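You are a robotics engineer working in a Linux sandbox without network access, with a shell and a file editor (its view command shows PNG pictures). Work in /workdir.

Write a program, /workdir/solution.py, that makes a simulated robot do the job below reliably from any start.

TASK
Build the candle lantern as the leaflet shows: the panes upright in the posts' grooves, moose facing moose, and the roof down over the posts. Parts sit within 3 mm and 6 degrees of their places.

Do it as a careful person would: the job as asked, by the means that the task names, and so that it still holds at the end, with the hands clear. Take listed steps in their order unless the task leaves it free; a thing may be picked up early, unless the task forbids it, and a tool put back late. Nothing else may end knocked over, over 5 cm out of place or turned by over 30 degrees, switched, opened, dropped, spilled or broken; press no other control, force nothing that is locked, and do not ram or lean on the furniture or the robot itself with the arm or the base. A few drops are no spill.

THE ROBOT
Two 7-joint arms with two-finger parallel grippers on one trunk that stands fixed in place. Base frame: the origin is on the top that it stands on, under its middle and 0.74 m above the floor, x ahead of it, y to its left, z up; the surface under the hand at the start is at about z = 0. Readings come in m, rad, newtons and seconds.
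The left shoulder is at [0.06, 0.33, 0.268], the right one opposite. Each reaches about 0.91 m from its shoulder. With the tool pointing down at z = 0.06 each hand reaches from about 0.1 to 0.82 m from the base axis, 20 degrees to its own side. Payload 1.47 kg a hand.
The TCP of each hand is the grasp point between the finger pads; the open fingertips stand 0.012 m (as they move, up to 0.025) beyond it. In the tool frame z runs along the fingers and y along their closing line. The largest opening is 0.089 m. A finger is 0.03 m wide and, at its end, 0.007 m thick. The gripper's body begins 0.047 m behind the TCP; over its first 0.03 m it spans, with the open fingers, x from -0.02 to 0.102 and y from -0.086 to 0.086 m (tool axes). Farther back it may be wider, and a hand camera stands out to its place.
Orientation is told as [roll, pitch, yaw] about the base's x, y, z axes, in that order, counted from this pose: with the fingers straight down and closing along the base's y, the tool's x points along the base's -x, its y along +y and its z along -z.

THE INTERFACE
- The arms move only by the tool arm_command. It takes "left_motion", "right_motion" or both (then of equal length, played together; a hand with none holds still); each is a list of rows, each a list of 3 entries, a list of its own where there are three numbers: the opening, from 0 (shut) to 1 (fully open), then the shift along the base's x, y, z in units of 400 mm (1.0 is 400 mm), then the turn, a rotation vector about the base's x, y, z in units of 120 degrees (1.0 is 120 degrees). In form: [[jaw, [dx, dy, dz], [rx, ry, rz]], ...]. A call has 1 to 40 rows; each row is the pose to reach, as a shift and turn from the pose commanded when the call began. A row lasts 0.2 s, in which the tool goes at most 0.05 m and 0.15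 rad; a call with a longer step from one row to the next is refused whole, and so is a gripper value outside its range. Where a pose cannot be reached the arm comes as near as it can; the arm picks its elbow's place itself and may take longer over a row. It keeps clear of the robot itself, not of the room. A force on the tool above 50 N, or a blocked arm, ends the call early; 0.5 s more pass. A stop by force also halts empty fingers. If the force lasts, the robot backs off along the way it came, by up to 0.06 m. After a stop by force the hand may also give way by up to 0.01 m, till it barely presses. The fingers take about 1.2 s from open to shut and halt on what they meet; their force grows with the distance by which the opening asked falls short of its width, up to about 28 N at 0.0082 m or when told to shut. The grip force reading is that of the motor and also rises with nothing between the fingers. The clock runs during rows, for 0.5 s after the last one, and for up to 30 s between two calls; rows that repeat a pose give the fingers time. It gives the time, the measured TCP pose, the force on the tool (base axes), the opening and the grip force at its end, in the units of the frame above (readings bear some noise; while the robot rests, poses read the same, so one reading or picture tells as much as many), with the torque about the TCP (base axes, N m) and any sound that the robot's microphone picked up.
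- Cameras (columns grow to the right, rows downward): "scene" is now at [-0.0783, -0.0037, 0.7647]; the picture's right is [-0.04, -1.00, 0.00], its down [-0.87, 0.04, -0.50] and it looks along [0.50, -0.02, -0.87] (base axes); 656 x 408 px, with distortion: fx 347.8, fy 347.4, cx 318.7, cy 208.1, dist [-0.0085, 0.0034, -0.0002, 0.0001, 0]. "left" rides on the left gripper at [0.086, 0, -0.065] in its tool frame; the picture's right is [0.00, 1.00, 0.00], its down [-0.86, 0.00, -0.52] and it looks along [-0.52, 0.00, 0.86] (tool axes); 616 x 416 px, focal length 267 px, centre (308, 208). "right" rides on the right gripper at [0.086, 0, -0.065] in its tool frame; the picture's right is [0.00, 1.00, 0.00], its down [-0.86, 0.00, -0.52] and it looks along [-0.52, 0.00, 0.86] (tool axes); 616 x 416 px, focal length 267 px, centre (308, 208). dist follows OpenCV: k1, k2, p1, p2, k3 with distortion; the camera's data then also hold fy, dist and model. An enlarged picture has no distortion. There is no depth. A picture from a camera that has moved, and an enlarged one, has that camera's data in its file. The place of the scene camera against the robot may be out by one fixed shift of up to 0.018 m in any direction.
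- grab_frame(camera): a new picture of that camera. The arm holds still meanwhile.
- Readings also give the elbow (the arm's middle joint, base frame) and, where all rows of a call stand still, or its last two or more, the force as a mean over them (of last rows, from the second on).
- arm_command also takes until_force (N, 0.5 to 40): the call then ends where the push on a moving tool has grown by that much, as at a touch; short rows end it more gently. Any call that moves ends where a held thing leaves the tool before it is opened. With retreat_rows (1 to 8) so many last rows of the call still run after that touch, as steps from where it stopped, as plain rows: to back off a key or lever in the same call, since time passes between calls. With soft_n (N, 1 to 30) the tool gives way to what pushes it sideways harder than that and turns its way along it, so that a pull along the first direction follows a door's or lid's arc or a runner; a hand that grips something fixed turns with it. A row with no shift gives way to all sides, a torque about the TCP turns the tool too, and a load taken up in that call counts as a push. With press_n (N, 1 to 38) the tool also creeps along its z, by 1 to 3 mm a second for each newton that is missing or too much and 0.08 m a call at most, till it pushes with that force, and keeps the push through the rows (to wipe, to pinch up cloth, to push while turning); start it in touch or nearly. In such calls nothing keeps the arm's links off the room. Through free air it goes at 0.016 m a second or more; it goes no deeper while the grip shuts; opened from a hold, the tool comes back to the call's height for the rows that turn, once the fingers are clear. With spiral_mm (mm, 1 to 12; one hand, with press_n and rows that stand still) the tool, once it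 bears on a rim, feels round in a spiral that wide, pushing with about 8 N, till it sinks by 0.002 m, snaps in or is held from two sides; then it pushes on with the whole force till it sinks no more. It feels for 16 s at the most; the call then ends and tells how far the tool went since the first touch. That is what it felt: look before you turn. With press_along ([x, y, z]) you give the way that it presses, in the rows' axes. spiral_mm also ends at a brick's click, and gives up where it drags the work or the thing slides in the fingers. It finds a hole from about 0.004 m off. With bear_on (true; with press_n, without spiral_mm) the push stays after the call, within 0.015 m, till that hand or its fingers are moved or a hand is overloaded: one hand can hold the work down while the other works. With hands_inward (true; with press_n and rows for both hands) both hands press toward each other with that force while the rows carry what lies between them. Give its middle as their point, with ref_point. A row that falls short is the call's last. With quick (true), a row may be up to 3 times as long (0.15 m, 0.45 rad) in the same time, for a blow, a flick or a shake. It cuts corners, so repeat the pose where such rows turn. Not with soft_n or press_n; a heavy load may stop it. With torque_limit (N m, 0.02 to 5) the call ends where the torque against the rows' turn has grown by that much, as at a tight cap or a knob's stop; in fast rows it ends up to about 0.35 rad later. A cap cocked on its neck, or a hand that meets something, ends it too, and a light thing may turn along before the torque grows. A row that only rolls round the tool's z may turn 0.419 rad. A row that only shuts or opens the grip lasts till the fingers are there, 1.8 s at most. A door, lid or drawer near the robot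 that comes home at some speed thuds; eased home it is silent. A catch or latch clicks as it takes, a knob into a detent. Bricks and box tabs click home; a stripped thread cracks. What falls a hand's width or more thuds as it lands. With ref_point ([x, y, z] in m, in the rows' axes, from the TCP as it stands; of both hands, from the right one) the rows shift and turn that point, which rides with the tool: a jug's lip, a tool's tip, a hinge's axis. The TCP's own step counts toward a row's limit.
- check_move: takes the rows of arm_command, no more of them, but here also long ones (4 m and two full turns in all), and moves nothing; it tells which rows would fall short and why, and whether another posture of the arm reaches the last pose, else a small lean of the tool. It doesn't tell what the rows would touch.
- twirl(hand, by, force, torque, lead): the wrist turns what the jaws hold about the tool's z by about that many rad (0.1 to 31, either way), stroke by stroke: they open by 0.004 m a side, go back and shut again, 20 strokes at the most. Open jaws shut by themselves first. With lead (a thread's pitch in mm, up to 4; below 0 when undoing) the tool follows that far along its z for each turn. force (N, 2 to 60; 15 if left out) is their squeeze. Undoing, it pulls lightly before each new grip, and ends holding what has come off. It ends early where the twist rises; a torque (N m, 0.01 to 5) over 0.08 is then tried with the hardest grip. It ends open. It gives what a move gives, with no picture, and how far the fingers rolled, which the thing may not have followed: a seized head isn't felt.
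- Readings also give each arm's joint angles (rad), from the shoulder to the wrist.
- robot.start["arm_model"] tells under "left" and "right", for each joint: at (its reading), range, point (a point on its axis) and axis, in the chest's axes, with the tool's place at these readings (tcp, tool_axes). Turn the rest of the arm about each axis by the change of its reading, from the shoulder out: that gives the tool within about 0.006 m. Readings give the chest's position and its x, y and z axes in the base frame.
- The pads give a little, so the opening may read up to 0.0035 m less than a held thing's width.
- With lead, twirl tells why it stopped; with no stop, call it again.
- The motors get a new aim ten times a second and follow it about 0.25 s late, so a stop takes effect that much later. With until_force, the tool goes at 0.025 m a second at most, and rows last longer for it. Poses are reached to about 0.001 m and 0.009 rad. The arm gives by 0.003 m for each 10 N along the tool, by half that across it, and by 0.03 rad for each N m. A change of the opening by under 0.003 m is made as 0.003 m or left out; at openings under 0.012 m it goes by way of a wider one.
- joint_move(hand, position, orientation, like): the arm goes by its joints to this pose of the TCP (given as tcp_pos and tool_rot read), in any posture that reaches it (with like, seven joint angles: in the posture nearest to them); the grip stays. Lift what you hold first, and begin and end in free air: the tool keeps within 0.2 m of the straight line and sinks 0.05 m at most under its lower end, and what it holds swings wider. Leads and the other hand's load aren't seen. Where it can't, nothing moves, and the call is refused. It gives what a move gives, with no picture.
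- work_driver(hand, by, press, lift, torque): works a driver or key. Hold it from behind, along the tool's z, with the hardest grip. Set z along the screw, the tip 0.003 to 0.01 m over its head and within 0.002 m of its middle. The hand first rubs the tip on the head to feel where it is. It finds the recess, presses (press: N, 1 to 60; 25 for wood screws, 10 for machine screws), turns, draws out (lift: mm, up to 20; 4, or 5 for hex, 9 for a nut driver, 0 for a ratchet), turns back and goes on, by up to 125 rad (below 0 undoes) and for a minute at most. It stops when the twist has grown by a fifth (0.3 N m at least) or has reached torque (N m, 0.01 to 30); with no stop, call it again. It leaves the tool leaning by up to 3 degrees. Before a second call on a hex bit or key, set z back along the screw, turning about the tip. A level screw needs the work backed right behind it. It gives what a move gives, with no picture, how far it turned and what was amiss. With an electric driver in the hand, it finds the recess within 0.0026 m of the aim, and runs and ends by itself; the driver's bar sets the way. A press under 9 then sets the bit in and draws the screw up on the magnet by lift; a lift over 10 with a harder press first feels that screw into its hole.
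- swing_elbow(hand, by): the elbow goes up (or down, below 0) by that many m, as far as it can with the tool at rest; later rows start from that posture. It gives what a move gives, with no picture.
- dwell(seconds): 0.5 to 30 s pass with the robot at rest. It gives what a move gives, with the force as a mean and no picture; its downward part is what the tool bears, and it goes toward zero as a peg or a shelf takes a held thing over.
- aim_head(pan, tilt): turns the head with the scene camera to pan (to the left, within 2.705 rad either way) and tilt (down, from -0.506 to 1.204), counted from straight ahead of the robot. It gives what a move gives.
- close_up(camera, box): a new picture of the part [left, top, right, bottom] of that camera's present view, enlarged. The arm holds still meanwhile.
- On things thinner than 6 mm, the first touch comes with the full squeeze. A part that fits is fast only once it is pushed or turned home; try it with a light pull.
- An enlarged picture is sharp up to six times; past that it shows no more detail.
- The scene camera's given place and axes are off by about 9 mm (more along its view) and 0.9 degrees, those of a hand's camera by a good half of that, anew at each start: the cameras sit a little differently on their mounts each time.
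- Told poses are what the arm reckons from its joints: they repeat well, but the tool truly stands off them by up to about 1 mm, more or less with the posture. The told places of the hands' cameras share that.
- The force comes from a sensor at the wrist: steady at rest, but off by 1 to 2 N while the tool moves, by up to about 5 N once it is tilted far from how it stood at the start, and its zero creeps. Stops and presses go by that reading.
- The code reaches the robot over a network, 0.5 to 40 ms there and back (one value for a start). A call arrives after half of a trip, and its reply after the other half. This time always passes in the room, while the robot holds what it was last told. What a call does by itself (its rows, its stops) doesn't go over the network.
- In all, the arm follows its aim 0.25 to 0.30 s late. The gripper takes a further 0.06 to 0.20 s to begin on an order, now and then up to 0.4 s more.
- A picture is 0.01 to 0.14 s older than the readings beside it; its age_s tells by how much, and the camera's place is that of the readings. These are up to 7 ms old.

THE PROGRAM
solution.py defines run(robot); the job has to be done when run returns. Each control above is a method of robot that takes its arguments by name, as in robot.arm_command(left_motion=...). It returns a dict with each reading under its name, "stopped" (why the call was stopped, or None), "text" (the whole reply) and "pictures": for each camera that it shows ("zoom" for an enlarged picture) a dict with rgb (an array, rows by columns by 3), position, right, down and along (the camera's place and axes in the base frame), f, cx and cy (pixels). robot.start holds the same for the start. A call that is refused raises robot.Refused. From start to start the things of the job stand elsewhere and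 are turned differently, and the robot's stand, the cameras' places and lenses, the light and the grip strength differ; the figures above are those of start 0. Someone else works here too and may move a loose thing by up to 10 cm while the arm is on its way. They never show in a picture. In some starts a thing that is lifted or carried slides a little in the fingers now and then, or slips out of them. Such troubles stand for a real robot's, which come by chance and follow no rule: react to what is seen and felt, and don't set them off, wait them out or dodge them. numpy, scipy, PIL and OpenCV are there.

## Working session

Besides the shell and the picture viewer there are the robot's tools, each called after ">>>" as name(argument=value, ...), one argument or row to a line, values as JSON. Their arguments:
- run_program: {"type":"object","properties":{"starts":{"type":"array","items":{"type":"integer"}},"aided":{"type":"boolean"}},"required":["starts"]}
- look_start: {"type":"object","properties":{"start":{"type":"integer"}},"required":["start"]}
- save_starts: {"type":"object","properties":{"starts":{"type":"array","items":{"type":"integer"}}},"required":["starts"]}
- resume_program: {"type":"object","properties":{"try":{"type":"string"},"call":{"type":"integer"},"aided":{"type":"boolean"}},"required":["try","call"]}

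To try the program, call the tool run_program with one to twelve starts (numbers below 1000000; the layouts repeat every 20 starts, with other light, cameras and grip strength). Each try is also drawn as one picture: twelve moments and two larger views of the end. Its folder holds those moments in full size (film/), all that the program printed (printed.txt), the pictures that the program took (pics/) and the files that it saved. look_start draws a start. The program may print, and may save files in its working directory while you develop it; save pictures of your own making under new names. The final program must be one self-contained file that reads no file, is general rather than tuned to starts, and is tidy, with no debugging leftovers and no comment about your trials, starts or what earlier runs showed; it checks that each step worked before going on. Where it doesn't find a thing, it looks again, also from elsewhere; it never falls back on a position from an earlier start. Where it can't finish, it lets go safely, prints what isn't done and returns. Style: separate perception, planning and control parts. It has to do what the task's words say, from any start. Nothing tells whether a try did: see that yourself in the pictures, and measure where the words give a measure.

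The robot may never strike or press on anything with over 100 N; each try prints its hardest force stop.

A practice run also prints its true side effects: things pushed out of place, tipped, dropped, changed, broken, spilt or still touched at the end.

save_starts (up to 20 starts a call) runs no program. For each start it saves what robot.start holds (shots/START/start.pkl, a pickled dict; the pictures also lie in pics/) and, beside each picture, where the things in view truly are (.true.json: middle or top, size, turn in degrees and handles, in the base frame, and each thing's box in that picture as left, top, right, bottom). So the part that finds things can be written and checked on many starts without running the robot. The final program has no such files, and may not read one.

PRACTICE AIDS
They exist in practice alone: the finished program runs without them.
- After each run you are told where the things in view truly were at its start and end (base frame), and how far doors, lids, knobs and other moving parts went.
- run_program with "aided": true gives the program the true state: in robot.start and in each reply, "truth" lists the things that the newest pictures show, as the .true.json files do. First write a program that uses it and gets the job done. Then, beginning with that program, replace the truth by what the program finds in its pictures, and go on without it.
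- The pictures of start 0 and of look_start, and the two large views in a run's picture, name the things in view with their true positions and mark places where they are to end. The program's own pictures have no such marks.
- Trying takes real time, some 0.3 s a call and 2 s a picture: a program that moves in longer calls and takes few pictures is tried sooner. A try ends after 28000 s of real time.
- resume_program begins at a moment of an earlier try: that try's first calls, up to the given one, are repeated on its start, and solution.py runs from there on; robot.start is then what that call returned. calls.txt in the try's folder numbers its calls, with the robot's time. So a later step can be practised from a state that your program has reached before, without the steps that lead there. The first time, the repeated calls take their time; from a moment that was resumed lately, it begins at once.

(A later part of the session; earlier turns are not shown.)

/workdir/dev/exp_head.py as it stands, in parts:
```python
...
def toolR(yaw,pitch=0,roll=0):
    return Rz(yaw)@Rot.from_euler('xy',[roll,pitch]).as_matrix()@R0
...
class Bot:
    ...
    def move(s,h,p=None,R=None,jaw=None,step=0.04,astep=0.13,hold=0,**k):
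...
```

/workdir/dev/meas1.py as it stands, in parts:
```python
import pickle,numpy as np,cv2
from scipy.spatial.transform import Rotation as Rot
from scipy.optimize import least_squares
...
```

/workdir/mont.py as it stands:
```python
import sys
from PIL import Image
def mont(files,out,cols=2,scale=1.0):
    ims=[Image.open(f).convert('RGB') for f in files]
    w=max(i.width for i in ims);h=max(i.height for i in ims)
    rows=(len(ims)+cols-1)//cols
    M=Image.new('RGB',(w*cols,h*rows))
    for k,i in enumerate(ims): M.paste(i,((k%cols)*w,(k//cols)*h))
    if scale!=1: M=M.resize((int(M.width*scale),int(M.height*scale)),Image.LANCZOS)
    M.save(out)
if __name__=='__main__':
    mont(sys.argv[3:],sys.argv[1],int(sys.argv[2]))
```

```bash
cd /workdir; cat > dev/p1_geom.py <<'EOF'
"""Builds the candle lantern: candle, four posts, two moose panes, two pine panes, roof.

The file has five parts: geometry, the shapes of the parts, perception, planning, control, and
last the job itself.  Lengths are in metres, angles in radians, poses are 4 x 4 matrices.
"""
import itertools
from dataclasses import dataclass, field

import cv2
import numpy as np
from scipy import ndimage
from scipy.optimize import least_squares
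from scipy.spatial.transform import Rotation

# ======================================================================================
# Geometry
# ======================================================================================

MM = 0.001
QUARTER = np.pi / 2
UP = np.array([0.0, 0.0, 1.0])


def pose(position=(0, 0, 0), turn=(0, 0, 0)):
    """The pose with this position and this rotation vector."""
    T = np.eye(4)
    T[:3, :3] = Rotation.from_rotvec(turn).as_matrix()
    T[:3, 3] = position
    return T


def upright(x, y, z=0.0, yaw=0.0):
    return pose((x, y, z), (0, 0, yaw))


def inverse(T):
    out = np.eye(4)
    out[:3, :3] = T[:3, :3].T
    out[:3, 3] = -T[:3, :3].T @ T[:3, 3]
    return out


def apply(T, points):
    return np.asarray(points, float) @ T[:3, :3].T + T[:3, 3]


def shifted(T, shift):
    """The pose moved along the base's axes."""
    return pose(shift) @ T


def nudged(T, x, pivot=(0, 0, 0)):
    """The pose shifted by x[:3] and turned by x[3:6] about a pivot, all in its own axes."""
    pivot = np.asarray(pivot, float)
    return T @ pose(pivot + x[:3], x[3:6]) @ pose(-pivot)


def yaw_of(T):
    return np.arctan2(T[1, 0], T[0, 0])


def lean_of(T):
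    return np.arccos(np.clip(T[2, 2], -1, 1))


def turn_between(A, B):
    """The rotation vector, in the base's axes, that takes A's axes to B's."""
    return Rotation.from_matrix(B[:3, :3] @ A[:3, :3].T).as_rotvec()


def wrap(angle, period=2 * np.pi):
    return (angle + period / 2) % period - period / 2


def unit(v):
    v = np.asarray(v, float)
    return v / np.maximum(np.linalg.norm(v, axis=-1, keepdims=True), 1e-12)


def quarter_turns():
    return [upright(0, 0, 0, k * QUARTER) for k in range(4)]


class Solid:
    """A convex body: the points p with normals @ p <= offsets."""

    def __init__(self, normals, offsets):
        self.normals, self.offsets = np.asarray(normals, float), np.asarray(offsets, float)

    @classmethod
    def box(cls, low, high):
        return cls(np.vstack([np.eye(3), -np.eye(3)]), np.r_[high, -np.asarray(low)])

    @classmethod
    def hull(cls, points):
        planes = np.unique(np.round(ConvexHull(points).equations, 7), axis=0)
        return cls(planes[:, :3], -planes[:, 3])

    def at(self, T):
        normals = self.normals @ T[:3, :3].T
        return Solid(normals, self.offsets + normals @ T[:3, 3])

    def gap(self, points):
        """A lower bound of each point's distance from the body; below 0 inside."""
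        return (points @ self.normals.T - self.offsets).max(axis=-1)

    def hides(self, eye, points, grown):
        """Which of the points lie behind the body, seen from the eye."""
        start = self.normals @ eye - self.offsets - grown
        rate = (points - eye) @ self.normals.T
        rate = np.where(np.abs(rate) < 1e-12, 1e-12, rate)
        crossing = -start / rate
        enter = np.where(rate < 0, crossing, 0).max(axis=1)
        leave = np.where(rate > 0, crossing, 1).min(axis=1)
        return enter < leave
EOF
sed -i 's/^from scipy.spatial.transform import Rotation/from scipy.spatial import ConvexHull\nfrom scipy.spatial.transform import Rotation/' dev/p1_geom.py
cat > dev/meas2.py <<'EOF'
exec(open('dev/p1_geom.py').read())
import pickle
from PIL import Image
np.set_printoptions(suppress=True,precision=3,linewidth=200)
D=pickle.load(open('runs/006_start0/views.pkl','rb')); CAL=pickle.load(open('dev/cal0.pkl','rb'))
a=np.arcsin(0.517); CR=np.array([[0,1,0],[-np.cos(a),0,-np.sin(a)],[-np.sin(a),0,np.cos(a)]]).T
def cam(v):
    p=v['pic'];h=v['cam'];x=CAL[h,'tcp']
    R=np.array([p['right'],p['down'],p['along']]).T; u,_,w=np.linalg.svd(R); R=u@w
    t=np.array(v['read'][h+'_tcp_pos'])+R@CR.T@[0.0864,0,-0.065]
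    T=np.eye(4);T[:3,:3]=R@Rotation.from_rotvec(x[:3]).as_matrix();T[:3,3]=t+R@x[3:6]; return T
def proj(v,P):
    p=v['pic'];c=apply(inverse(v['T']),P); return np.stack([p['cx']-.5+p['f']*c[:,0]/c[:,2],p['cy']-.5+p['f']*c[:,1]/c[:,2]],1)
for v in D['log']:
    if v['cam']!='scene': v['T']=cam(v)
def rect(v,T,hx,hy,res):
    xs=np.arange(-hx,hx+1e-9,res); ys=np.arange(hy,-hy-1e-9,-res)
    X,Y=np.meshgrid(xs,ys); P=apply(T,np.stack([X.ravel(),Y.ravel(),0*X.ravel()],1))
    uv=proj(v,P).astype(np.float32).reshape(*X.shape,2)
    return cv2.remap(v['pic']['rgb'],uv[...,0],uv[...,1],cv2.INTER_CUBIC)
def shapefit(views,segs,x0,names,reach=(8,4,2.5),draw=None,solids=None):
    x=np.array(x0,float)
    for R in reach:
        obs=[]
        for v in views:
            L=cv2.GaussianBlur(np.log(v['pic']['rgb'].astype(np.float32)+10),(0,0),0.8)
            S=segs(x,v)
            for k,(a,b) in enumerate(S):
                uv=proj(v,np.array([a,b])); l=np.linalg.norm(uv[1]-uv[0])
                if l<6: continue
                n=max(1,int(l/14))
                for s in (np.arange(n)+.5)/n:
                    P=a+(b-a)*s
                    if solids and any(q.hides(v['T'][:3,3],P[None],-0.0001)[0] for q in solids(x)): continue
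                    c=proj(v,P[None])[0]; t=unit(uv[1]-uv[0]); nn=np.array([t[1],-t[0]])
                    if not(8<c[0]<608 and 8<c[1]<408): continue
                    ds=np.arange(-R-1,R+1.01,.25); ts=np.linspace(-1,1,7)*min(5,l/3)
                    G=(c+ds[None,:,None]*nn+ts[:,None,None]*t).astype(np.float32)
                    pr=cv2.remap(L,G[...,0],G[...,1],cv2.INTER_CUBIC).mean(0)
                    g=np.linalg.norm(ndimage.gaussian_filter1d(pr,2,axis=0,order=1),axis=1)*4
                    i=np.argmax(g[4:-4])+4
                    if g[i]>0.025 and 4<i<len(g)-5: obs.append((v,k,s,c+ds[i]*nn,nn))
        def f(x):
            cache={};r=[]
            for v in views:
                o=[o for o in obs if o[0] is v]
                if not o: continue
                S=np.array(segs(x,v)); k=[q[1] for q in o]; s=np.array([q[2] for q in o])[:,None]
                r.append(np.sum((proj(v,S[k,0]*(1-s)+S[k,1]*s)-[q[3] for q in o])*[q[4] for q in o],1))
            return np.r_[np.concatenate(r),(x-x0)*20]
        s=least_squares(f,x,x_scale=1e-3,loss='cauchy',f_scale=0.7); x=s.x
    print('n',len(obs),'med',np.median(abs(s.fun)),{n:round(float(q*1e3),2) for n,q in zip(names,x)})
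    if draw:
        ims=[]
        for v in views:
            im=cv2.resize(v['pic']['rgb'],None,fx=1,fy=1).copy()
            for a,b in segs(x,v):
                for P in a+(b-a)*np.linspace(0,1,12)[:,None]:
                    if solids and any(q.hides(v['T'][:3,3],P[None],-0.0001)[0] for q in solids(x)): continue
                    u=proj(v,P[None])[0]
                    if 0<=u[0]<615 and 0<=u[1]<415: im[int(round(u[1])),int(round(u[0]))]=(0,255,255)
            ims.append(im)
        while len(ims)%2: ims.append(ims[0]*0)
        Image.fromarray(np.vstack([np.hstack(ims[i:i+2]) for i in range(0,len(ims),2)])).save(draw)
    return x
def loop(P): return [(np.array(P[i],float),np.array(P[(i+1)%len(P)],float)) for i in range(len(P))]
def sq(h,z): return loop([(h,h,z),(-h,h,z),(-h,-h,z),(h,-h,z)])
def circ(r,z,n=24): return loop([(r*np.cos(a),r*np.sin(a),z) for a in np.arange(n)*2*np.pi/n])
def tf(T,S): return [(apply(T,a),apply(T,b)) for a,b in S]
L=D['log']
if __name__=='__main__':
    # post
    def segs(x,v):
        cx,cy,yaw,z,h,ht,gw,gd,gn,zc=x
        S=[((-ht+.001,-ht,z),(ht-.001,-ht,z)),((-ht,-ht+.001,z),(-ht,ht-.001,z)),((-h+.001,-h,zc),(h-.001,-h,zc)),((-h,-h+.001,zc),(-h,h-.001,zc))]
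        G=[((h-gd,-gw,z),(h-gd,gw,z)),((h-gd,gw,z),(ht,gw,z)),((h-gd,-gw,z),(ht,-gw,z)),((h,gn,z-.008),(h,gn,z-.04)),((h,-gn,z-.008),(h,-gn,z-.04)),((ht,gw,z),(ht,ht-.001,z)),((ht,-gw,z),(ht,-ht+.001,z))]
        S=[(np.array(a),np.array(b)) for a,b in S+G]; S+=tf(upright(0,0,0,QUARTER),S[4:])
        return tf(upright(cx,cy,0,yaw),S)
    so=lambda x:[Solid.box([-.0095,-.0095,0],[.0095,.0095,x[3]-.001]).at(upright(x[0],x[1],0,x[2]))]
    shapefit(L[12:18],segs,[.3308,.2285,np.radians(31+180),.139,.01,.009,.0037,.005,.0022,.138],'cx cy yaw z h ht gw gd gn zc'.split(),draw='m1.png',solids=so,reach=(6,4,3,2))
    # base: cup and outline
    def segs(x,v):
        cx,cy,yaw,h,ro,ri,zt,rb=x
        S=sq(h,.02)+circ(ro,zt)+circ(ri,zt)+circ(rb,.02)
        for T in quarter_turns(): S+=tf(T@upright(.046,.046),sq(.0062,.02))
        return tf(upright(cx,cy,0,yaw),S)
    shapefit(L[0:4],segs,[.3438,-.0079,np.radians(77.4),.063,.0215,.02,.034,.0185],'cx cy yaw h ro ri zt rb'.split(),draw='m2.png',reach=(3,2,1.5))
EOF
python3 dev/meas2.py
```

```text
n 270 med 0.3198105814153971 {'cx': 330.97, 'cy': 228.38, 'yaw': 3688.91, 'z': 137.89, 'h': 9.83, 'ht': 9.0, 'gw': 3.54, 'gd': 4.77, 'gn': 2.57, 'zc': 137.92}
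n 599 med 0.23894778859224475 {'cx': 343.85, 'cy': -7.81, 'yaw': 1352.11, 'h': 62.64, 'ro': 22.2, 'ri': 20.26, 'zt': 31.63, 'rb': 18.87}
```

View /workdir/m1.png

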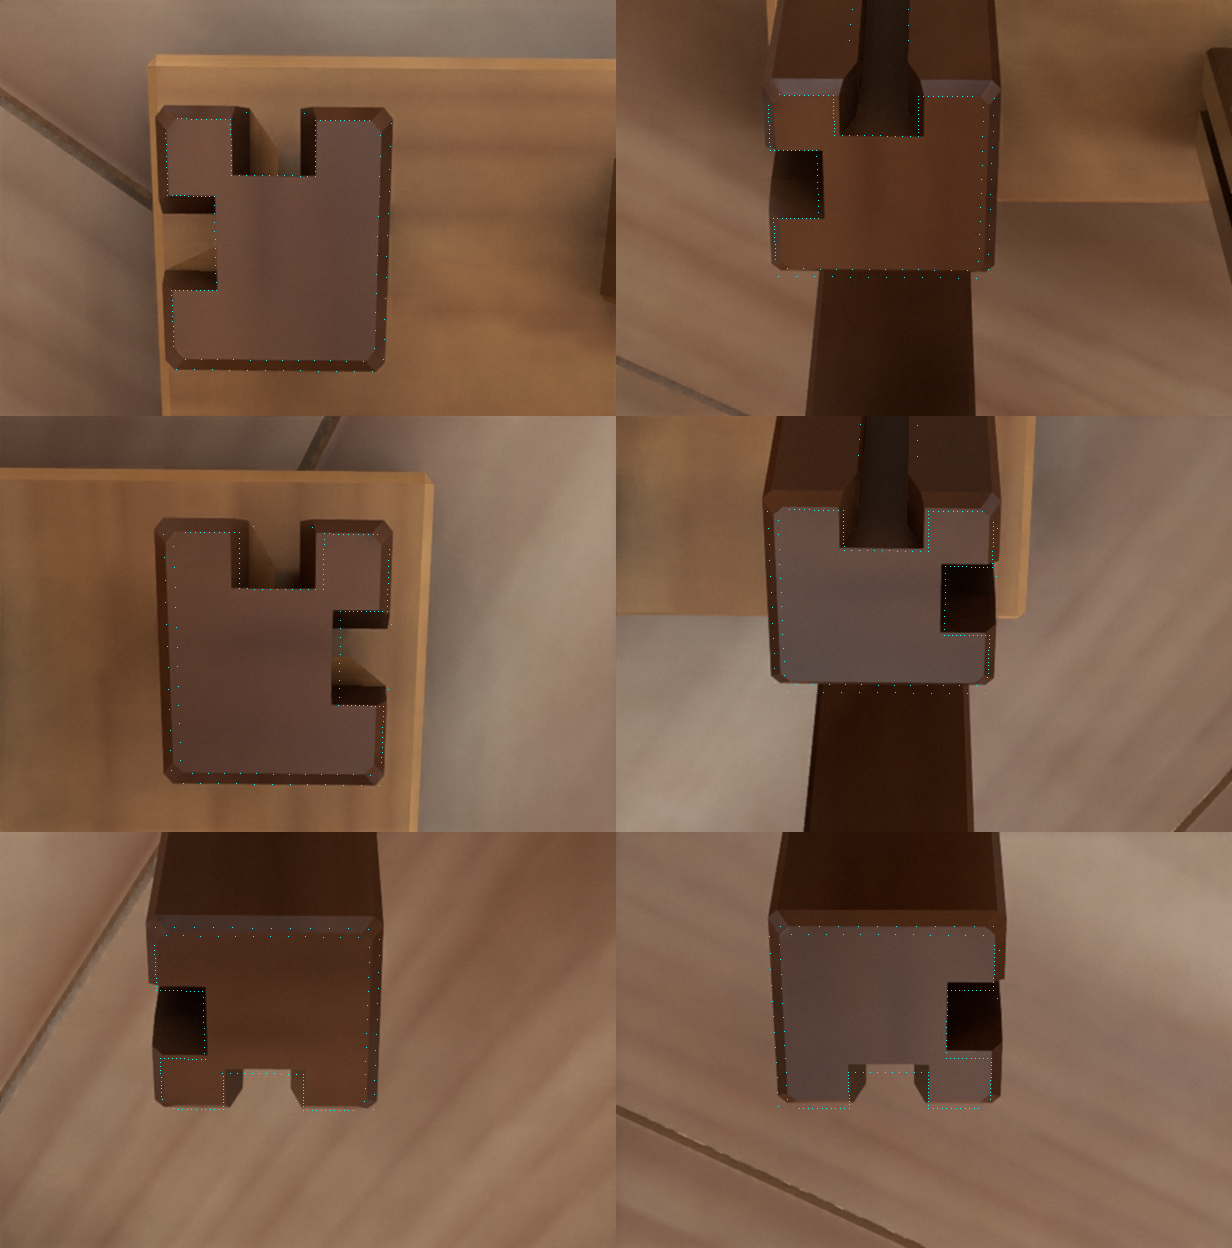

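```bash
cd /workdir; cat > dev/meas3.py <<'EOF'
src=open('dev/meas2.py').read().split("if __name__")[0]; exec(src)
def rawcam(v,mode):
    p=v['pic'];h=v['cam']
    R=np.array([p['right'],p['down'],p['along']]).T; u,_,w=np.linalg.svd(R); R=u@w
    t=np.array(v['read'][h+'_tcp_pos'])+R@CR.T@[0.0864,0,-0.065] if mode=='tcp' else np.array(p['position'])
    T=np.eye(4);T[:3,:3]=R;T[:3,3]=t; return T
def post(T,h=.01,ht=.009,gw=.0036,gd=.005,gn=.0021):
    z=0;zc=-.001
    S=[((-ht+.001,-ht,z),(ht-.001,-ht,z)),((-ht,-ht+.001,z),(-ht,ht-.001,z)),((-h+.001,-h,zc),(h-.001,-h,zc)),((-h,-h+.001,zc),(-h,h-.001,zc))]
    G=[((h-gd,-gw,z),(h-gd,gw,z)),((h-gd,gw,z),(ht,gw,z)),((h-gd,-gw,z),(ht,-gw,z)),((h,gn,z-.008),(h,gn,z-.06)),((h,-gn,z-.008),(h,-gn,z-.06)),((ht,gw,z),(ht,ht-.001,z)),((ht,-gw,z),(ht,-ht+.001,z))]
    S=[(np.array(a),np.array(b)) for a,b in S+G]; S+=tf(upright(0,0,0,QUARTER),S[4:])
    return tf(T,S)
# per-view pose of post / base
so=lambda x:[Solid.box([-.0099,-.0099,-.1],[.0099,.0099,-.0012]).at(upright(x[0],x[1],x[3],x[2]))]
for i in range(12,19):
    x=[.3308,.2285,np.radians(211.36),.138]
    if i==14: x[0]+=0.0005*np.cos(x[2]); x[1]+=0.0005*np.sin(x[2])
    print(i,end=' ')
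    best=shapefit([L[i]],lambda x,v:post(upright(x[0],x[1],x[3],x[2]),*x[4:]),x+[.01,.009,.0036,.005,.0021],'cx cy yaw z h ht gw gd gn'.split(),solids=so,reach=(9,6,4,3,2))
for i in range(12,19):
    x=[.3308,.2285,np.radians(211.36),.138]
    print(i,L[i]['read']['left_joint angles'],end=' ')
    best=shapefit([L[i]],lambda x,v:post(upright(x[0],x[1],x[3],x[2])),x,'cx cy yaw z'.split(),solids=so,reach=(9,6,4,3,2))
for i in list(range(9))+list(range(21,30)):
    def segs(x,v):
        S=[]
        for T in quarter_turns(): S+=tf(T@upright(.046,.046),sq(.0062,0))
        return tf(upright(x[0],x[1],x[3],x[2]),S)
    print(i,end=' ')
    shapefit([L[i]],segs,[.3438,-.0079,np.radians(77.4),.02],'cx cy yaw z'.split(),reach=(4,2))
EOF
python3 dev/meas3.py
```

```text
12 n 96 med 0.01811280081117246 {'cx': 330.9, 'cy': 228.43, 'yaw': 3689.19, 'z': 138.71, 'h': 9.89, 'ht': 8.94, 'gw': 3.5, 'gd': 4.89, 'gn': 2.1}
13 n 75 med 0.0484679863628276 {'cx': 315.24, 'cy': 220.27, 'yaw': 3688.86, 'z': 164.01, 'h': 7.7, 'ht': 6.93, 'gw': 2.72, 'gd': 3.79, 'gn': 2.1}
14 n 88 med 0.017839215639715203 {'cx': 330.98, 'cy': 228.81, 'yaw': 3690.47, 'z': 138.49, 'h': 9.51, 'ht': 9.42, 'gw': 3.95, 'gd': 4.03, 'gn': 2.1}
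15 n 77 med 0.2078298360641402 {'cx': 337.4, 'cy': 217.62, 'yaw': 3690.74, 'z': 156.29, 'h': 8.36, 'ht': 7.57, 'gw': 2.93, 'gd': 4.09, 'gn': 2.1}
16 n 79 med 0.022179640084855637 {'cx': 326.06, 'cy': 237.68, 'yaw': 3690.04, 'z': 152.85, 'h': 8.65, 'ht': 7.81, 'gw': 3.08, 'gd': 4.28, 'gn': 2.1}
17 n 76 med 0.2673835115214363 {'cx': -82.83, 'cy': 0.67, 'yaw': 3688.43, 'z': -563.38, 'h': 67.12, 'ht': 67.31, 'gw': 28.12, 'gd': 27.86, 'gn': -28.38}
18 n 95 med 0.03441309002519328 {'cx': 330.25, 'cy': 230.56, 'yaw': 3688.51, 'z': 130.58, 'h': 10.5, 'ht': 9.51, 'gw': 3.71, 'gd': 5.15, 'gn': 2.28}
12 [0.946, -0.513, -0.71, 2.477, -0.37, 1.096, -2.121] n 97 med 0.25217352624715916 {'cx': 330.93, 'cy': 228.4, 'yaw': 3689.17, 'z': 137.59}
13 [0.939, -0.661, -0.572, 2.676, -0.391, 1.077, -1.939] n 81 med 0.2982600046248517 {'cx': 330.81, 'cy': 228.82, 'yaw': 3688.5, 'z': 137.72}
14 [0.415, -0.93, -0.255, 2.805, -0.213, 1.257, -0.698] n 73 med 0.25902962449828354 {'cx': 330.81, 'cy': 228.19, 'yaw': 3689.63, 'z': 138.14}
15 [0.524, -0.644, -0.185, 2.737, -0.129, 1.044, -0.586] n 79 med 0.49007652938051477 {'cx': 331.4, 'cy': 228.33, 'yaw': 3690.15, 'z': 137.77}
16 [-0.131, -0.614, 0.482, 2.67, 0.316, 1.054, 2.224] n 80 med 0.292092863710654 {'cx': 330.93, 'cy': 228.78, 'yaw': 3690.32, 'z': 137.77}
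17 [0.213, -0.634, 0.169, 2.73, 0.117, 1.04, 0.827] n 50 med 0.26324195116859544 {'cx': 330.3, 'cy': 227.94, 'yaw': 3687.91, 'z': 137.83}
18 [0.51, -0.796, -0.246, 2.763, -0.187, 1.164, -0.62] n 95 med 0.2648518336877699 {'cx': 331.28, 'cy': 228.51, 'yaw': 3688.66, 'z': 137.91}
0 n 26 med 0.05799861053053822 {'cx': 343.67, 'cy': -7.87, 'yaw': 1352.12, 'z': 20.59}
1 n 20 med 0.1232134009126031 {'cx': 343.82, 'cy': -7.8, 'yaw': 1352.07, 'z': 20.25}
2 n 26 med 0.043590708578583603 {'cx': 343.65, 'cy': -7.84, 'yaw': 1351.33, 'z': 20.17}
3 n 26 med 0.2467103241180199 {'cx': 343.98, 'cy': -7.92, 'yaw': 1351.63, 'z': 20.06}
4 n 25 med 0.2863650116840264 {'cx': 343.83, 'cy': -7.74, 'yaw': 1351.62, 'z': 20.14}
5 n 26 med 0.2504063464067089 {'cx': 343.9, 'cy': -7.84, 'yaw': 1351.22, 'z': 20.19}
6 n 26 med 0.25056566433931254 {'cx': 343.92, 'cy': -7.92, 'yaw': 1351.51, 'z': 20.13}
7 n 26 med 0.21036555827089243 {'cx': 343.76, 'cy': -7.82, 'yaw': 1351.04, 'z': 20.16}
8 n 26 med 0.24761023069876037 {'cx': 343.83, 'cy': -8.08, 'yaw': 1351.16, 'z': 20.11}
21 n 26 med 0.24371303246231016 {'cx': 344.03, 'cy': -7.5, 'yaw': 1350.03, 'z': 19.64}
22 n 20 med 0.2350517603031262 {'cx': 343.99, 'cy': -7.6, 'yaw': 1350.29, 'z': 19.67}
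23 n 26 med 0.2600123099812432 {'cx': 344.1, 'cy': -7.44, 'yaw': 1349.88, 'z': 19.79}
24 n 26 med 0.27305584643965175 {'cx': 343.9, 'cy': -7.53, 'yaw': 1349.54, 'z': 19.77}
25 n 26 med 0.27479492916681436 {'cx': 343.88, 'cy': -7.66, 'yaw': 1349.61, 'z': 19.73}
26 n 23 med 0.34022538905098887 {'cx': 343.98, 'cy': -7.43, 'yaw': 1349.71, 'z': 19.82}
27 n 26 med 0.2646039079069603 {'cx': 344.05, 'cy': -7.4, 'yaw': 1349.81, 'z': 19.68}
28 n 27 med 0.24627922338970185 {'cx': 344.0, 'cy': -7.64, 'yaw': 1349.42, 'z': 19.62}
29 n 28 med 0.2315855574904907 {'cx': 343.98, 'cy': -7.65, 'yaw': 1349.79, 'z': 19.67}
```

```bash
cd /workdir; cat > dev/meas4.py <<'EOF'
src=open('dev/meas2.py').read().split("if __name__")[0]; exec(src)
# panes (z is 2 mm low in this calibration)
def pane(x,v):
    cx,cy,yaw,z,tilt,w,t=x
    T=upright(cx,cy,z,yaw)@pose(turn=(tilt,0,0))
    S=loop([(w,t,0),(-w,t,0),(-w,-t,0),(w,-t,0)])+[(np.array([a*w,b*t,0]),np.array([a*w,b*t,-.085])) for a in(1,-1) for b in(1,-1)]
    return tf(T,S)
so=lambda x:[Solid.box([-x[5],-x[6],-.112],[x[5],x[6],0]).at(upright(x[0],x[1],x[3],x[2])@pose(turn=(x[4],0,0)))]
for t0 in(.03,-.03):
  x=shapefit([L[i] for i in(31,32,33,34)],pane,[.387-t0*.056*np.cos(np.radians(24)),-.234-t0*.056*np.sin(np.radians(24)),np.radians(-66),.116,t0,.0405,.0015],'cx cy yaw z tilt w t'.split(),solids=so,reach=(6,4,3,2),draw='m1.png' if t0>0 else 'm3.png')
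def roof(x,v):
    cx,cy,yaw,h,zs,ht,zt,rc,zc=x
    S=sq(h,zs)+sq(h,-.002)+sq(ht,zt)+circ(rc,zc)+[(np.array([a*h,b*h,zs]),np.array([a*ht,b*ht,zt])) for a in(1,-1) for b in(1,-1)]
    return tf(upright(cx,cy,0,yaw),S)
def so(x):
    cx,cy,yaw,h,zs,ht,zt,rc,zc=x
    return [Solid.hull([a for a,b in sq(h,zs)+sq(h,-.002)+sq(ht,zt)]).at(upright(cx,cy,0,yaw)),Solid.hull([a for a,b in circ(rc,zc)+circ(rc-.003,zt)]).at(upright(cx,cy,0,yaw))]
x=shapefit([L[i] for i in(35,36)],roof,[.231,-.232,np.radians(81),.0615,.012,.02,.038,.0186,.062],'cx cy yaw h zs ht zt rc zc'.split(),solids=so,reach=(8,6,4,3,2),draw='m2.png')
Image.fromarray(L[19]['pic']['rgb']).save('m4.png')
EOF
python3 dev/meas4.py; python3 mont.py m5.png 1 m2.png m4.png
```

```text
n 163 med 0.27538091151357 {'cx': 386.3, 'cy': -234.46, 'yaw': -1154.86, 'z': 116.02, 'tilt': 18.42, 'w': 39.94, 't': 1.83}
n 221 med 0.4672304716425113 {'cx': 389.06, 'cy': -233.04, 'yaw': -1153.76, 'z': 116.0, 'tilt': -45.92, 'w': 40.19, 't': 1.28}
n 332 med 0.2493627535185634 {'cx': 231.19, 'cy': -232.41, 'yaw': 1408.47, 'h': 61.36, 'zs': 13.31, 'ht': 19.83, 'zt': 36.62, 'rc': 19.08, 'zc': 61.18}
```

View /workdir/m5.png

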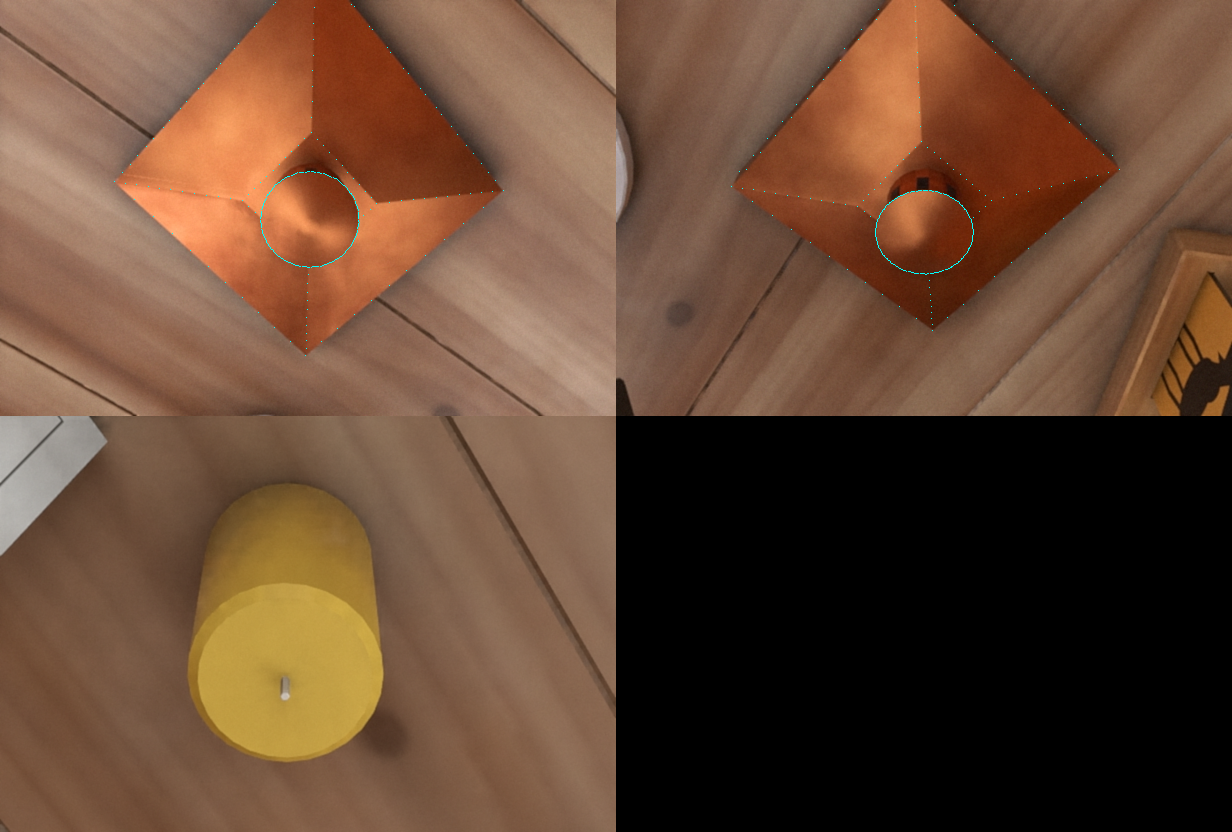

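```bash
cd /workdir; cat dev/exp_head.py > solution.py; cat >> solution.py <<'EOF'
def run(robot):
    b=Bot(robot); S=robot.start
    import io,contextlib
    def q(tag,h='left'):
        p1,Rb=b.pose(h); p,R=b.c[h]
        print(tag,'cmd',np.round((p-P0)*1e3,2),'meas',np.round((p1-P0)*1e3,1),'err',np.round((p1-p)*1e3,1),np.round(Rot.from_matrix(Rb@R.T).as_rotvec()*1e3,0))
    def mv(*a,**k):
        with contextlib.redirect_stdout(io.StringIO()): b.move(*a,**k)
    P0=np.array([0.35,0.05,0.25])
    mv('left',P0,toolR(2.0)); q('go')
    for i in range(2): mv('left'); q('hold')
    for d in [.2,.4,.6,.8,1.0,.8,.6,.4,.2,0,-.5,-1,-.5,0,1,2,1,0]:
        mv('left',P0+[d*1e-3,0,0]); q('x')
    for d in [.3,.6,.9,.6,.3,0]:
        mv('left',P0+[0,d*1e-3,0]); q('y')
    for d in [2,4,6,8,10,15,20,30,40]:
        mv('left',P0+[0,0,-d*1e-3],step=0.001); q('z')
    mv('left',[0.3,0.42,0.35],toolR(1.5)); mv('right',[0.3,-0.42,0.35],toolR(-1.5))
    for pan,tilt in[(1.0,0.5),(-1.0,0.5),(1.7,0.6),(-1.7,0.6),(0,0.4),(0,1.1)]:
        robot.aim_head(pan=pan,tilt=tilt); robot.grab_frame(camera='scene')
EOF
```

```text
(no output)
```

>>> run_program(
  starts=[3],
)

```text
start 3: the program ran to its end; ended at 58 s after 50 calls; force stops 0; side effects: none; picture: runs/007_start3/film.png
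truly, at the start (base frame, m): lantern base middle [0.369, 0.071, 0.017], turned -180.0 degrees; pillar candle middle [0.223, 0.361, 0.03], turned -104.0 degrees; grooved post middle [0.282, 0.262, 0.075], turned -92.0 degrees; grooved post middle [0.342, 0.26, 0.075], turned -2.0 degrees; grooved post middle [0.28, 0.202, 0.075], turned -2.0 degrees; grooved post middle [0.34, 0.2, 0.075], turned 178.0 degrees; moose pane middle [0.347, -0.122, 0.062], turned -87.0 degrees; pine pane middle [0.353, -0.222, 0.062], turned -87.0 degrees; moose pane middle [0.409, -0.218, 0.062], turned -87.0 degrees; pine pane middle [0.402, -0.118, 0.062], turned -87.0 degrees; copper roof middle [0.208, -0.292, 0.035], turned -56.0 degrees; pane block middle [0.378, -0.17, 0.012], turned -87.0 degrees; post block middle [0.311, 0.231, 0.012], turned -92.0 degrees; lantern leaflet middle [0.55, 0.02, 0.133], turned -90.0 degrees; end plate middle [0.351, 0.502, 0.071], turned -90.0 degrees
truly, at the end (base frame, m): lantern base middle [0.369, 0.071, 0.017], turned -180.0 degrees; pillar candle middle [0.223, 0.361, 0.03], turned -104.0 degrees; grooved post middle [0.282, 0.262, 0.075], turned -92.0 degrees; grooved post middle [0.342, 0.26, 0.075], turned -2.0 degrees; grooved post middle [0.28, 0.202, 0.075], turned -2.0 degrees; grooved post middle [0.34, 0.2, 0.075], turned 178.0 degrees; moose pane middle [0.347, -0.122, 0.062], turned -87.0 degrees; pine pane middle [0.353, -0.222, 0.062], turned -87.0 degrees; moose pane middle [0.409, -0.218, 0.062], turned -87.0 degrees; pine pane middle [0.402, -0.118, 0.062], turned -87.0 degrees; copper roof middle [0.208, -0.292, 0.035], turned -56.0 degrees; end plate middle [0.351, 0.502, 0.071], turned -90.0 degrees; filter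 pad middle [0.351, 0.537, 0.071], turned -90.0 degrees; hollow frame middle [0.351, 0.572, 0.071], turned -90.0 degrees; filter pad middle [0.351, 0.607, 0.071], turned -90.0 degrees; waffle plate middle [0.351, 0.642, 0.071], turned 90.0 degrees
  -0.1  0.1] [ 2.  3. -2.]
x cmd [0.4 0.  0. ] meas [ 0.2 -0.1  0.1] err [-0.2 -0.1  0.1] [ 2.  3. -2.]
x cmd [0.6 0.  0. ] meas [ 0.2 -0.2  0.1] err [-0.4 -0.2  0.1] [ 2.  3. -2.]
x cmd [0.8 0.  0. ] meas [ 1.1 -0.3  0.1] err [ 0.3 -0.3  0.1] [ 2.  3. -2.]
x cmd [1. 0. 0.] meas [ 0.9 -0.4  0.1] err [-0.1 -0.4  0.1] [ 2.  3. -2.]
x cmd [0.8 0.  0. ] meas [ 0.9 -0.4  0.1] err [ 0.1 -0.4  0.1] [ 2.  3. -2.]
x cmd [0.6 0.  0. ] meas [ 0.9 -0.4  0.1] err [ 0.3 -0.4  0.1] [ 2.  3. -2.]
x cmd [0.4 0.  0. ] meas [-0.1 -0.4  0.2] err [-0.5 -0.4  0.2] [ 2.  3. -2.]
x cmd [0.2 0.  0. ] meas [-0.1 -0.4  0.2] err [-0.3 -0.4  0.2] [ 2.  3. -2.]
x cmd [0. 0. 0.] meas [-0.1 -0.4  0.2] err [-0.1 -0.4  0.2] [ 2.  3. -2.]
x cmd [-0.5  0.   0. ] meas [-0.1 -0.4  0.2] err [ 0.4 -0.4  0.2] [ 2.  3. -2.]
x cmd [-1.  0.  0.] meas [-1.1 -0.4  0. ] err [-0.1 -0.4  0. ] [ 2.  3. -2.]
x cmd [-0.5  0.   0. ] meas [-1.  -0.3  0.1] err [-0.5 -0.3  0.1] [ 2.  3. -2.]
x cmd [0. 0. 0.] meas [ 0.1 -0.2 -0.1] err [ 0.1 -0.2 -0.1] [ 2.  3. -2.]
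x cmd [1. 0. 0.] meas [ 1.  -0.1 -0.2] err [ 0.  -0.1 -0.2] [ 2.  3. -2.]
x cmd [2. 0. 0.] meas [ 1.9 -0.3  0.1] err [-0.1 -0.3  0.1] [ 4.  4. -2.]
x cmd [1. 0. 0.] meas [ 1.2 -0.2 -0.2] err [ 0.2 -0.2 -0.2] [ 2.  3. -2.]
x cmd [0. 0. 0.] meas [-0.2 -0.4  0. ] err [-0.2 -0.4  0. ] [ 2.  3. -2.]
y cmd [0.  0.3 0. ] meas [-0.1 -0.4  0. ] err [-0.1 -0.7  0. ] [ 2.  3. -2.]
y cmd [0.  0.6 0. ] meas [ 0.1  0.8 -0.4] err [ 0.1  0.2 -0.4] [ 2.  3. -2.]
y cmd [0.  0.9 0. ] meas [ 0.1  0.7 -0.3] err [ 0.1 -0.2 -0.3] [ 2.  3. -2.]
y cmd [0.  0.6 0. ] meas [ 0.1  0.7 -0.3] err [ 0.1  0.1 -0.3] [ 2.  3. -2.]
y cmd [0.  0.3 0. ] meas [ 0.1  0.7 -0.3] err [ 0.1  0.4 -0.3] [ 2.  3. -2.]
y cmd [0. 0. 0.] meas [ 0.2 -0.3 -0.1] err [ 0.2 -0.3 -0.1] [ 2.  3. -2.]
z cmd [ 0.  0. -2.] meas [ 0.1 -0.4 -2.4] err [ 0.1 -0.4 -0.4] [ 4.  4. -2.]
z cmd [ 0.  0. -4.] meas [-0.1 -0.3 -4.5] err [-0.1 -0.3 -0.5] [ 4.  4. -2.]
z cmd [ 0.  0. -6.] meas [ 0.  -0.2 -5.5] err [ 0.  -0.2  0.5] [ 4.  4. -2.]
z cmd [ 0.  0. -8.] meas [ 0.1 -0.4 -7.7] err [ 0.1 -0.4  0.3] [ 4.  4. -2.]
z cmd [  0.   0. -10.] meas [ 0.1 -0.4 -9.9] err [ 0.1 -0.4  0.1] [ 4.  4. -2.]
z cmd [  0.   0. -15.] meas [ -0.5   0.2 -14.7] err [-0.5  0.2  0.3] [ 4.  4. -2.]
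z cmd [  0.   0. -20.] meas [ -0.1  -0.4 -19.8] err [-0.1 -0.4  0.2] [ 2.  3. -2.]
z cmd [  0.   0. -30.] meas [ -0.4  -0.1 -29.8] err [-0.4 -0.1  0.2] [ 4.  4. -2.]
z cmd [  0.   0. -40.] meas [ -0.5  -0.4 -40.3] err [-0.5 -0.4 -0.3] [ 4.  4. -2.]
```

```bash
cd /workdir; python3 mont.py m1.png 2 $(ls runs/007_start3/pics/*scene.png | tail -6)
```

```text
(no output)
```

View /workdir/m1.png

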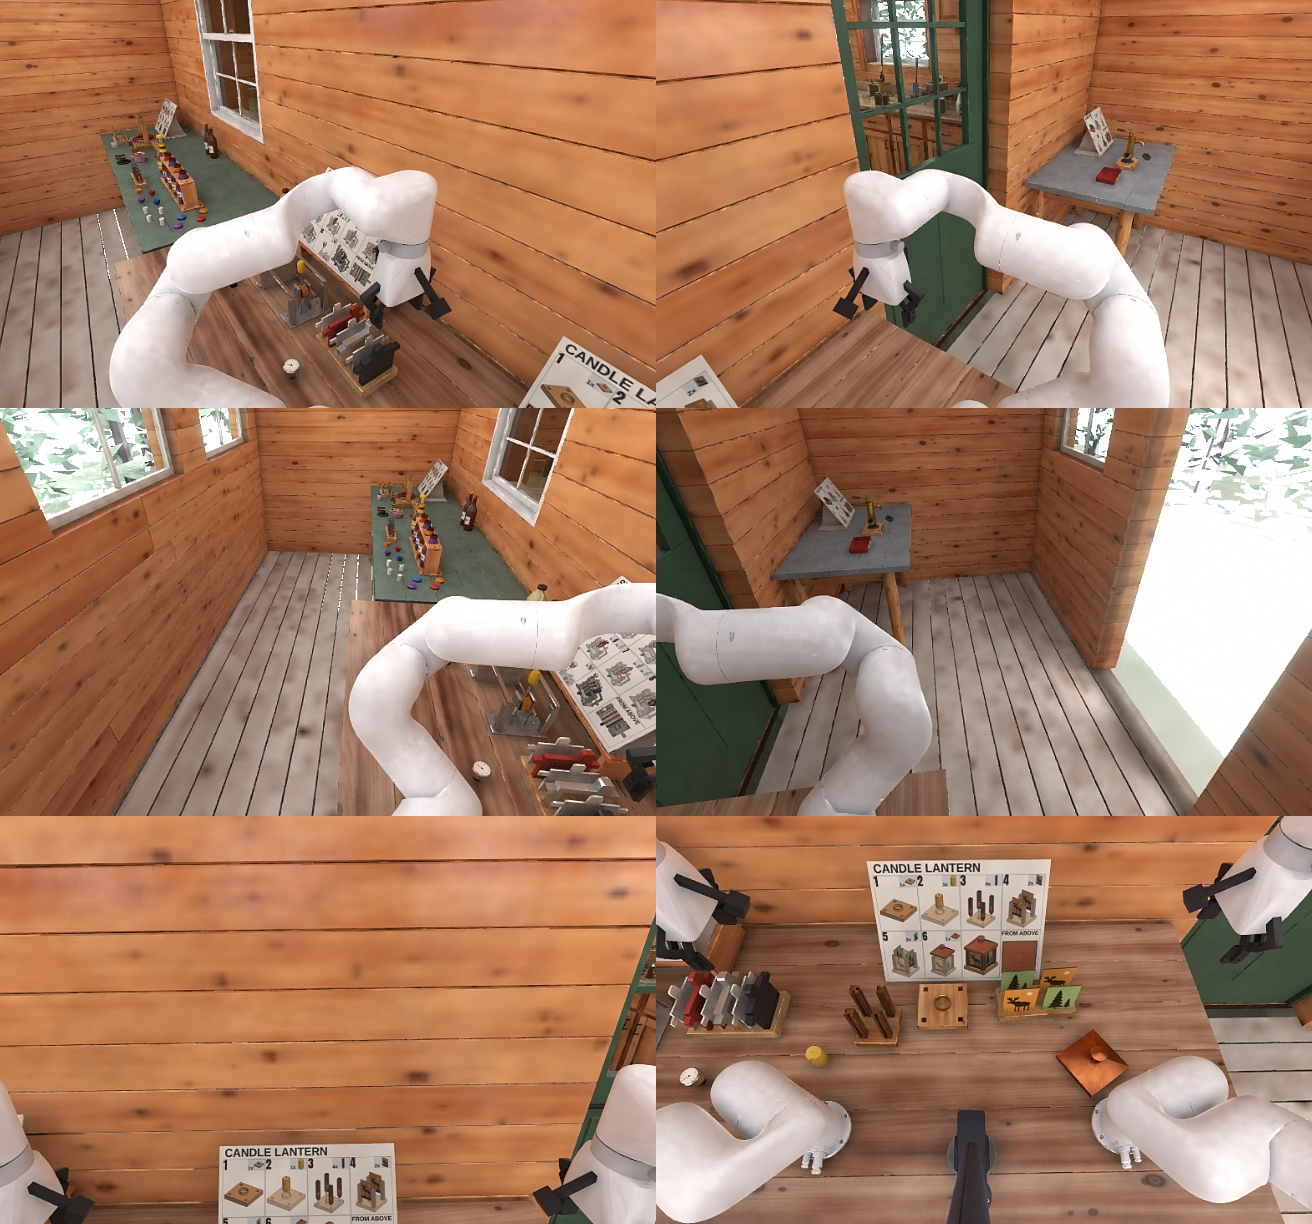

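```bash
cd /workdir; cat dev/exp_head.py > solution.py; cat >> solution.py <<'EOF'
def run(robot):
    b=Bot(robot); S=robot.start
    import io,contextlib
    def mv(*a,**k):
        with contextlib.redirect_stdout(io.StringIO()): b.move(*a,**k)
    mv('left',[0.3,0.42,0.35],toolR(1.5)); mv('right',[0.3,-0.42,0.35],toolR(-1.5))
    robot.aim_head(pan=0,tilt=1.1)
    r=robot.grab_frame(camera='scene'); pic=r['pictures']['scene']; out=dict(raw=pic,truth=r['truth'])
    P=np.array([[x,y,z] for x,z in((-.02,0),(.62,.14)) for y in(-.46,.46)])
    d=P-pic['position']; z=d@pic['along']; u=pic['cx']+pic['f']*(d@pic['right'])/z; v=pic['cy']+pic['f']*(d@pic['down'])/z
    r=robot.close_up(camera='scene',box=[float(max(0,u.min())),float(max(0,v.min())),float(min(656,u.max())),float(min(408,v.max()))])
    out['zoom']=r['pictures']['zoom']
    mv('left',[0.3,0.12,0.38],toolR(2.4)); out['left']=robot.grab_frame(camera='left')['pictures']['left']
    mv('left',[0.3,0.42,0.35],toolR(1.5))
    mv('right',[0.3,-0.12,0.38],toolR(-2.4)); out['right']=robot.grab_frame(camera='right')['pictures']['right']
    pickle.dump(out,open('survey.pkl','wb'))
EOF
```

```text
(no output)
```

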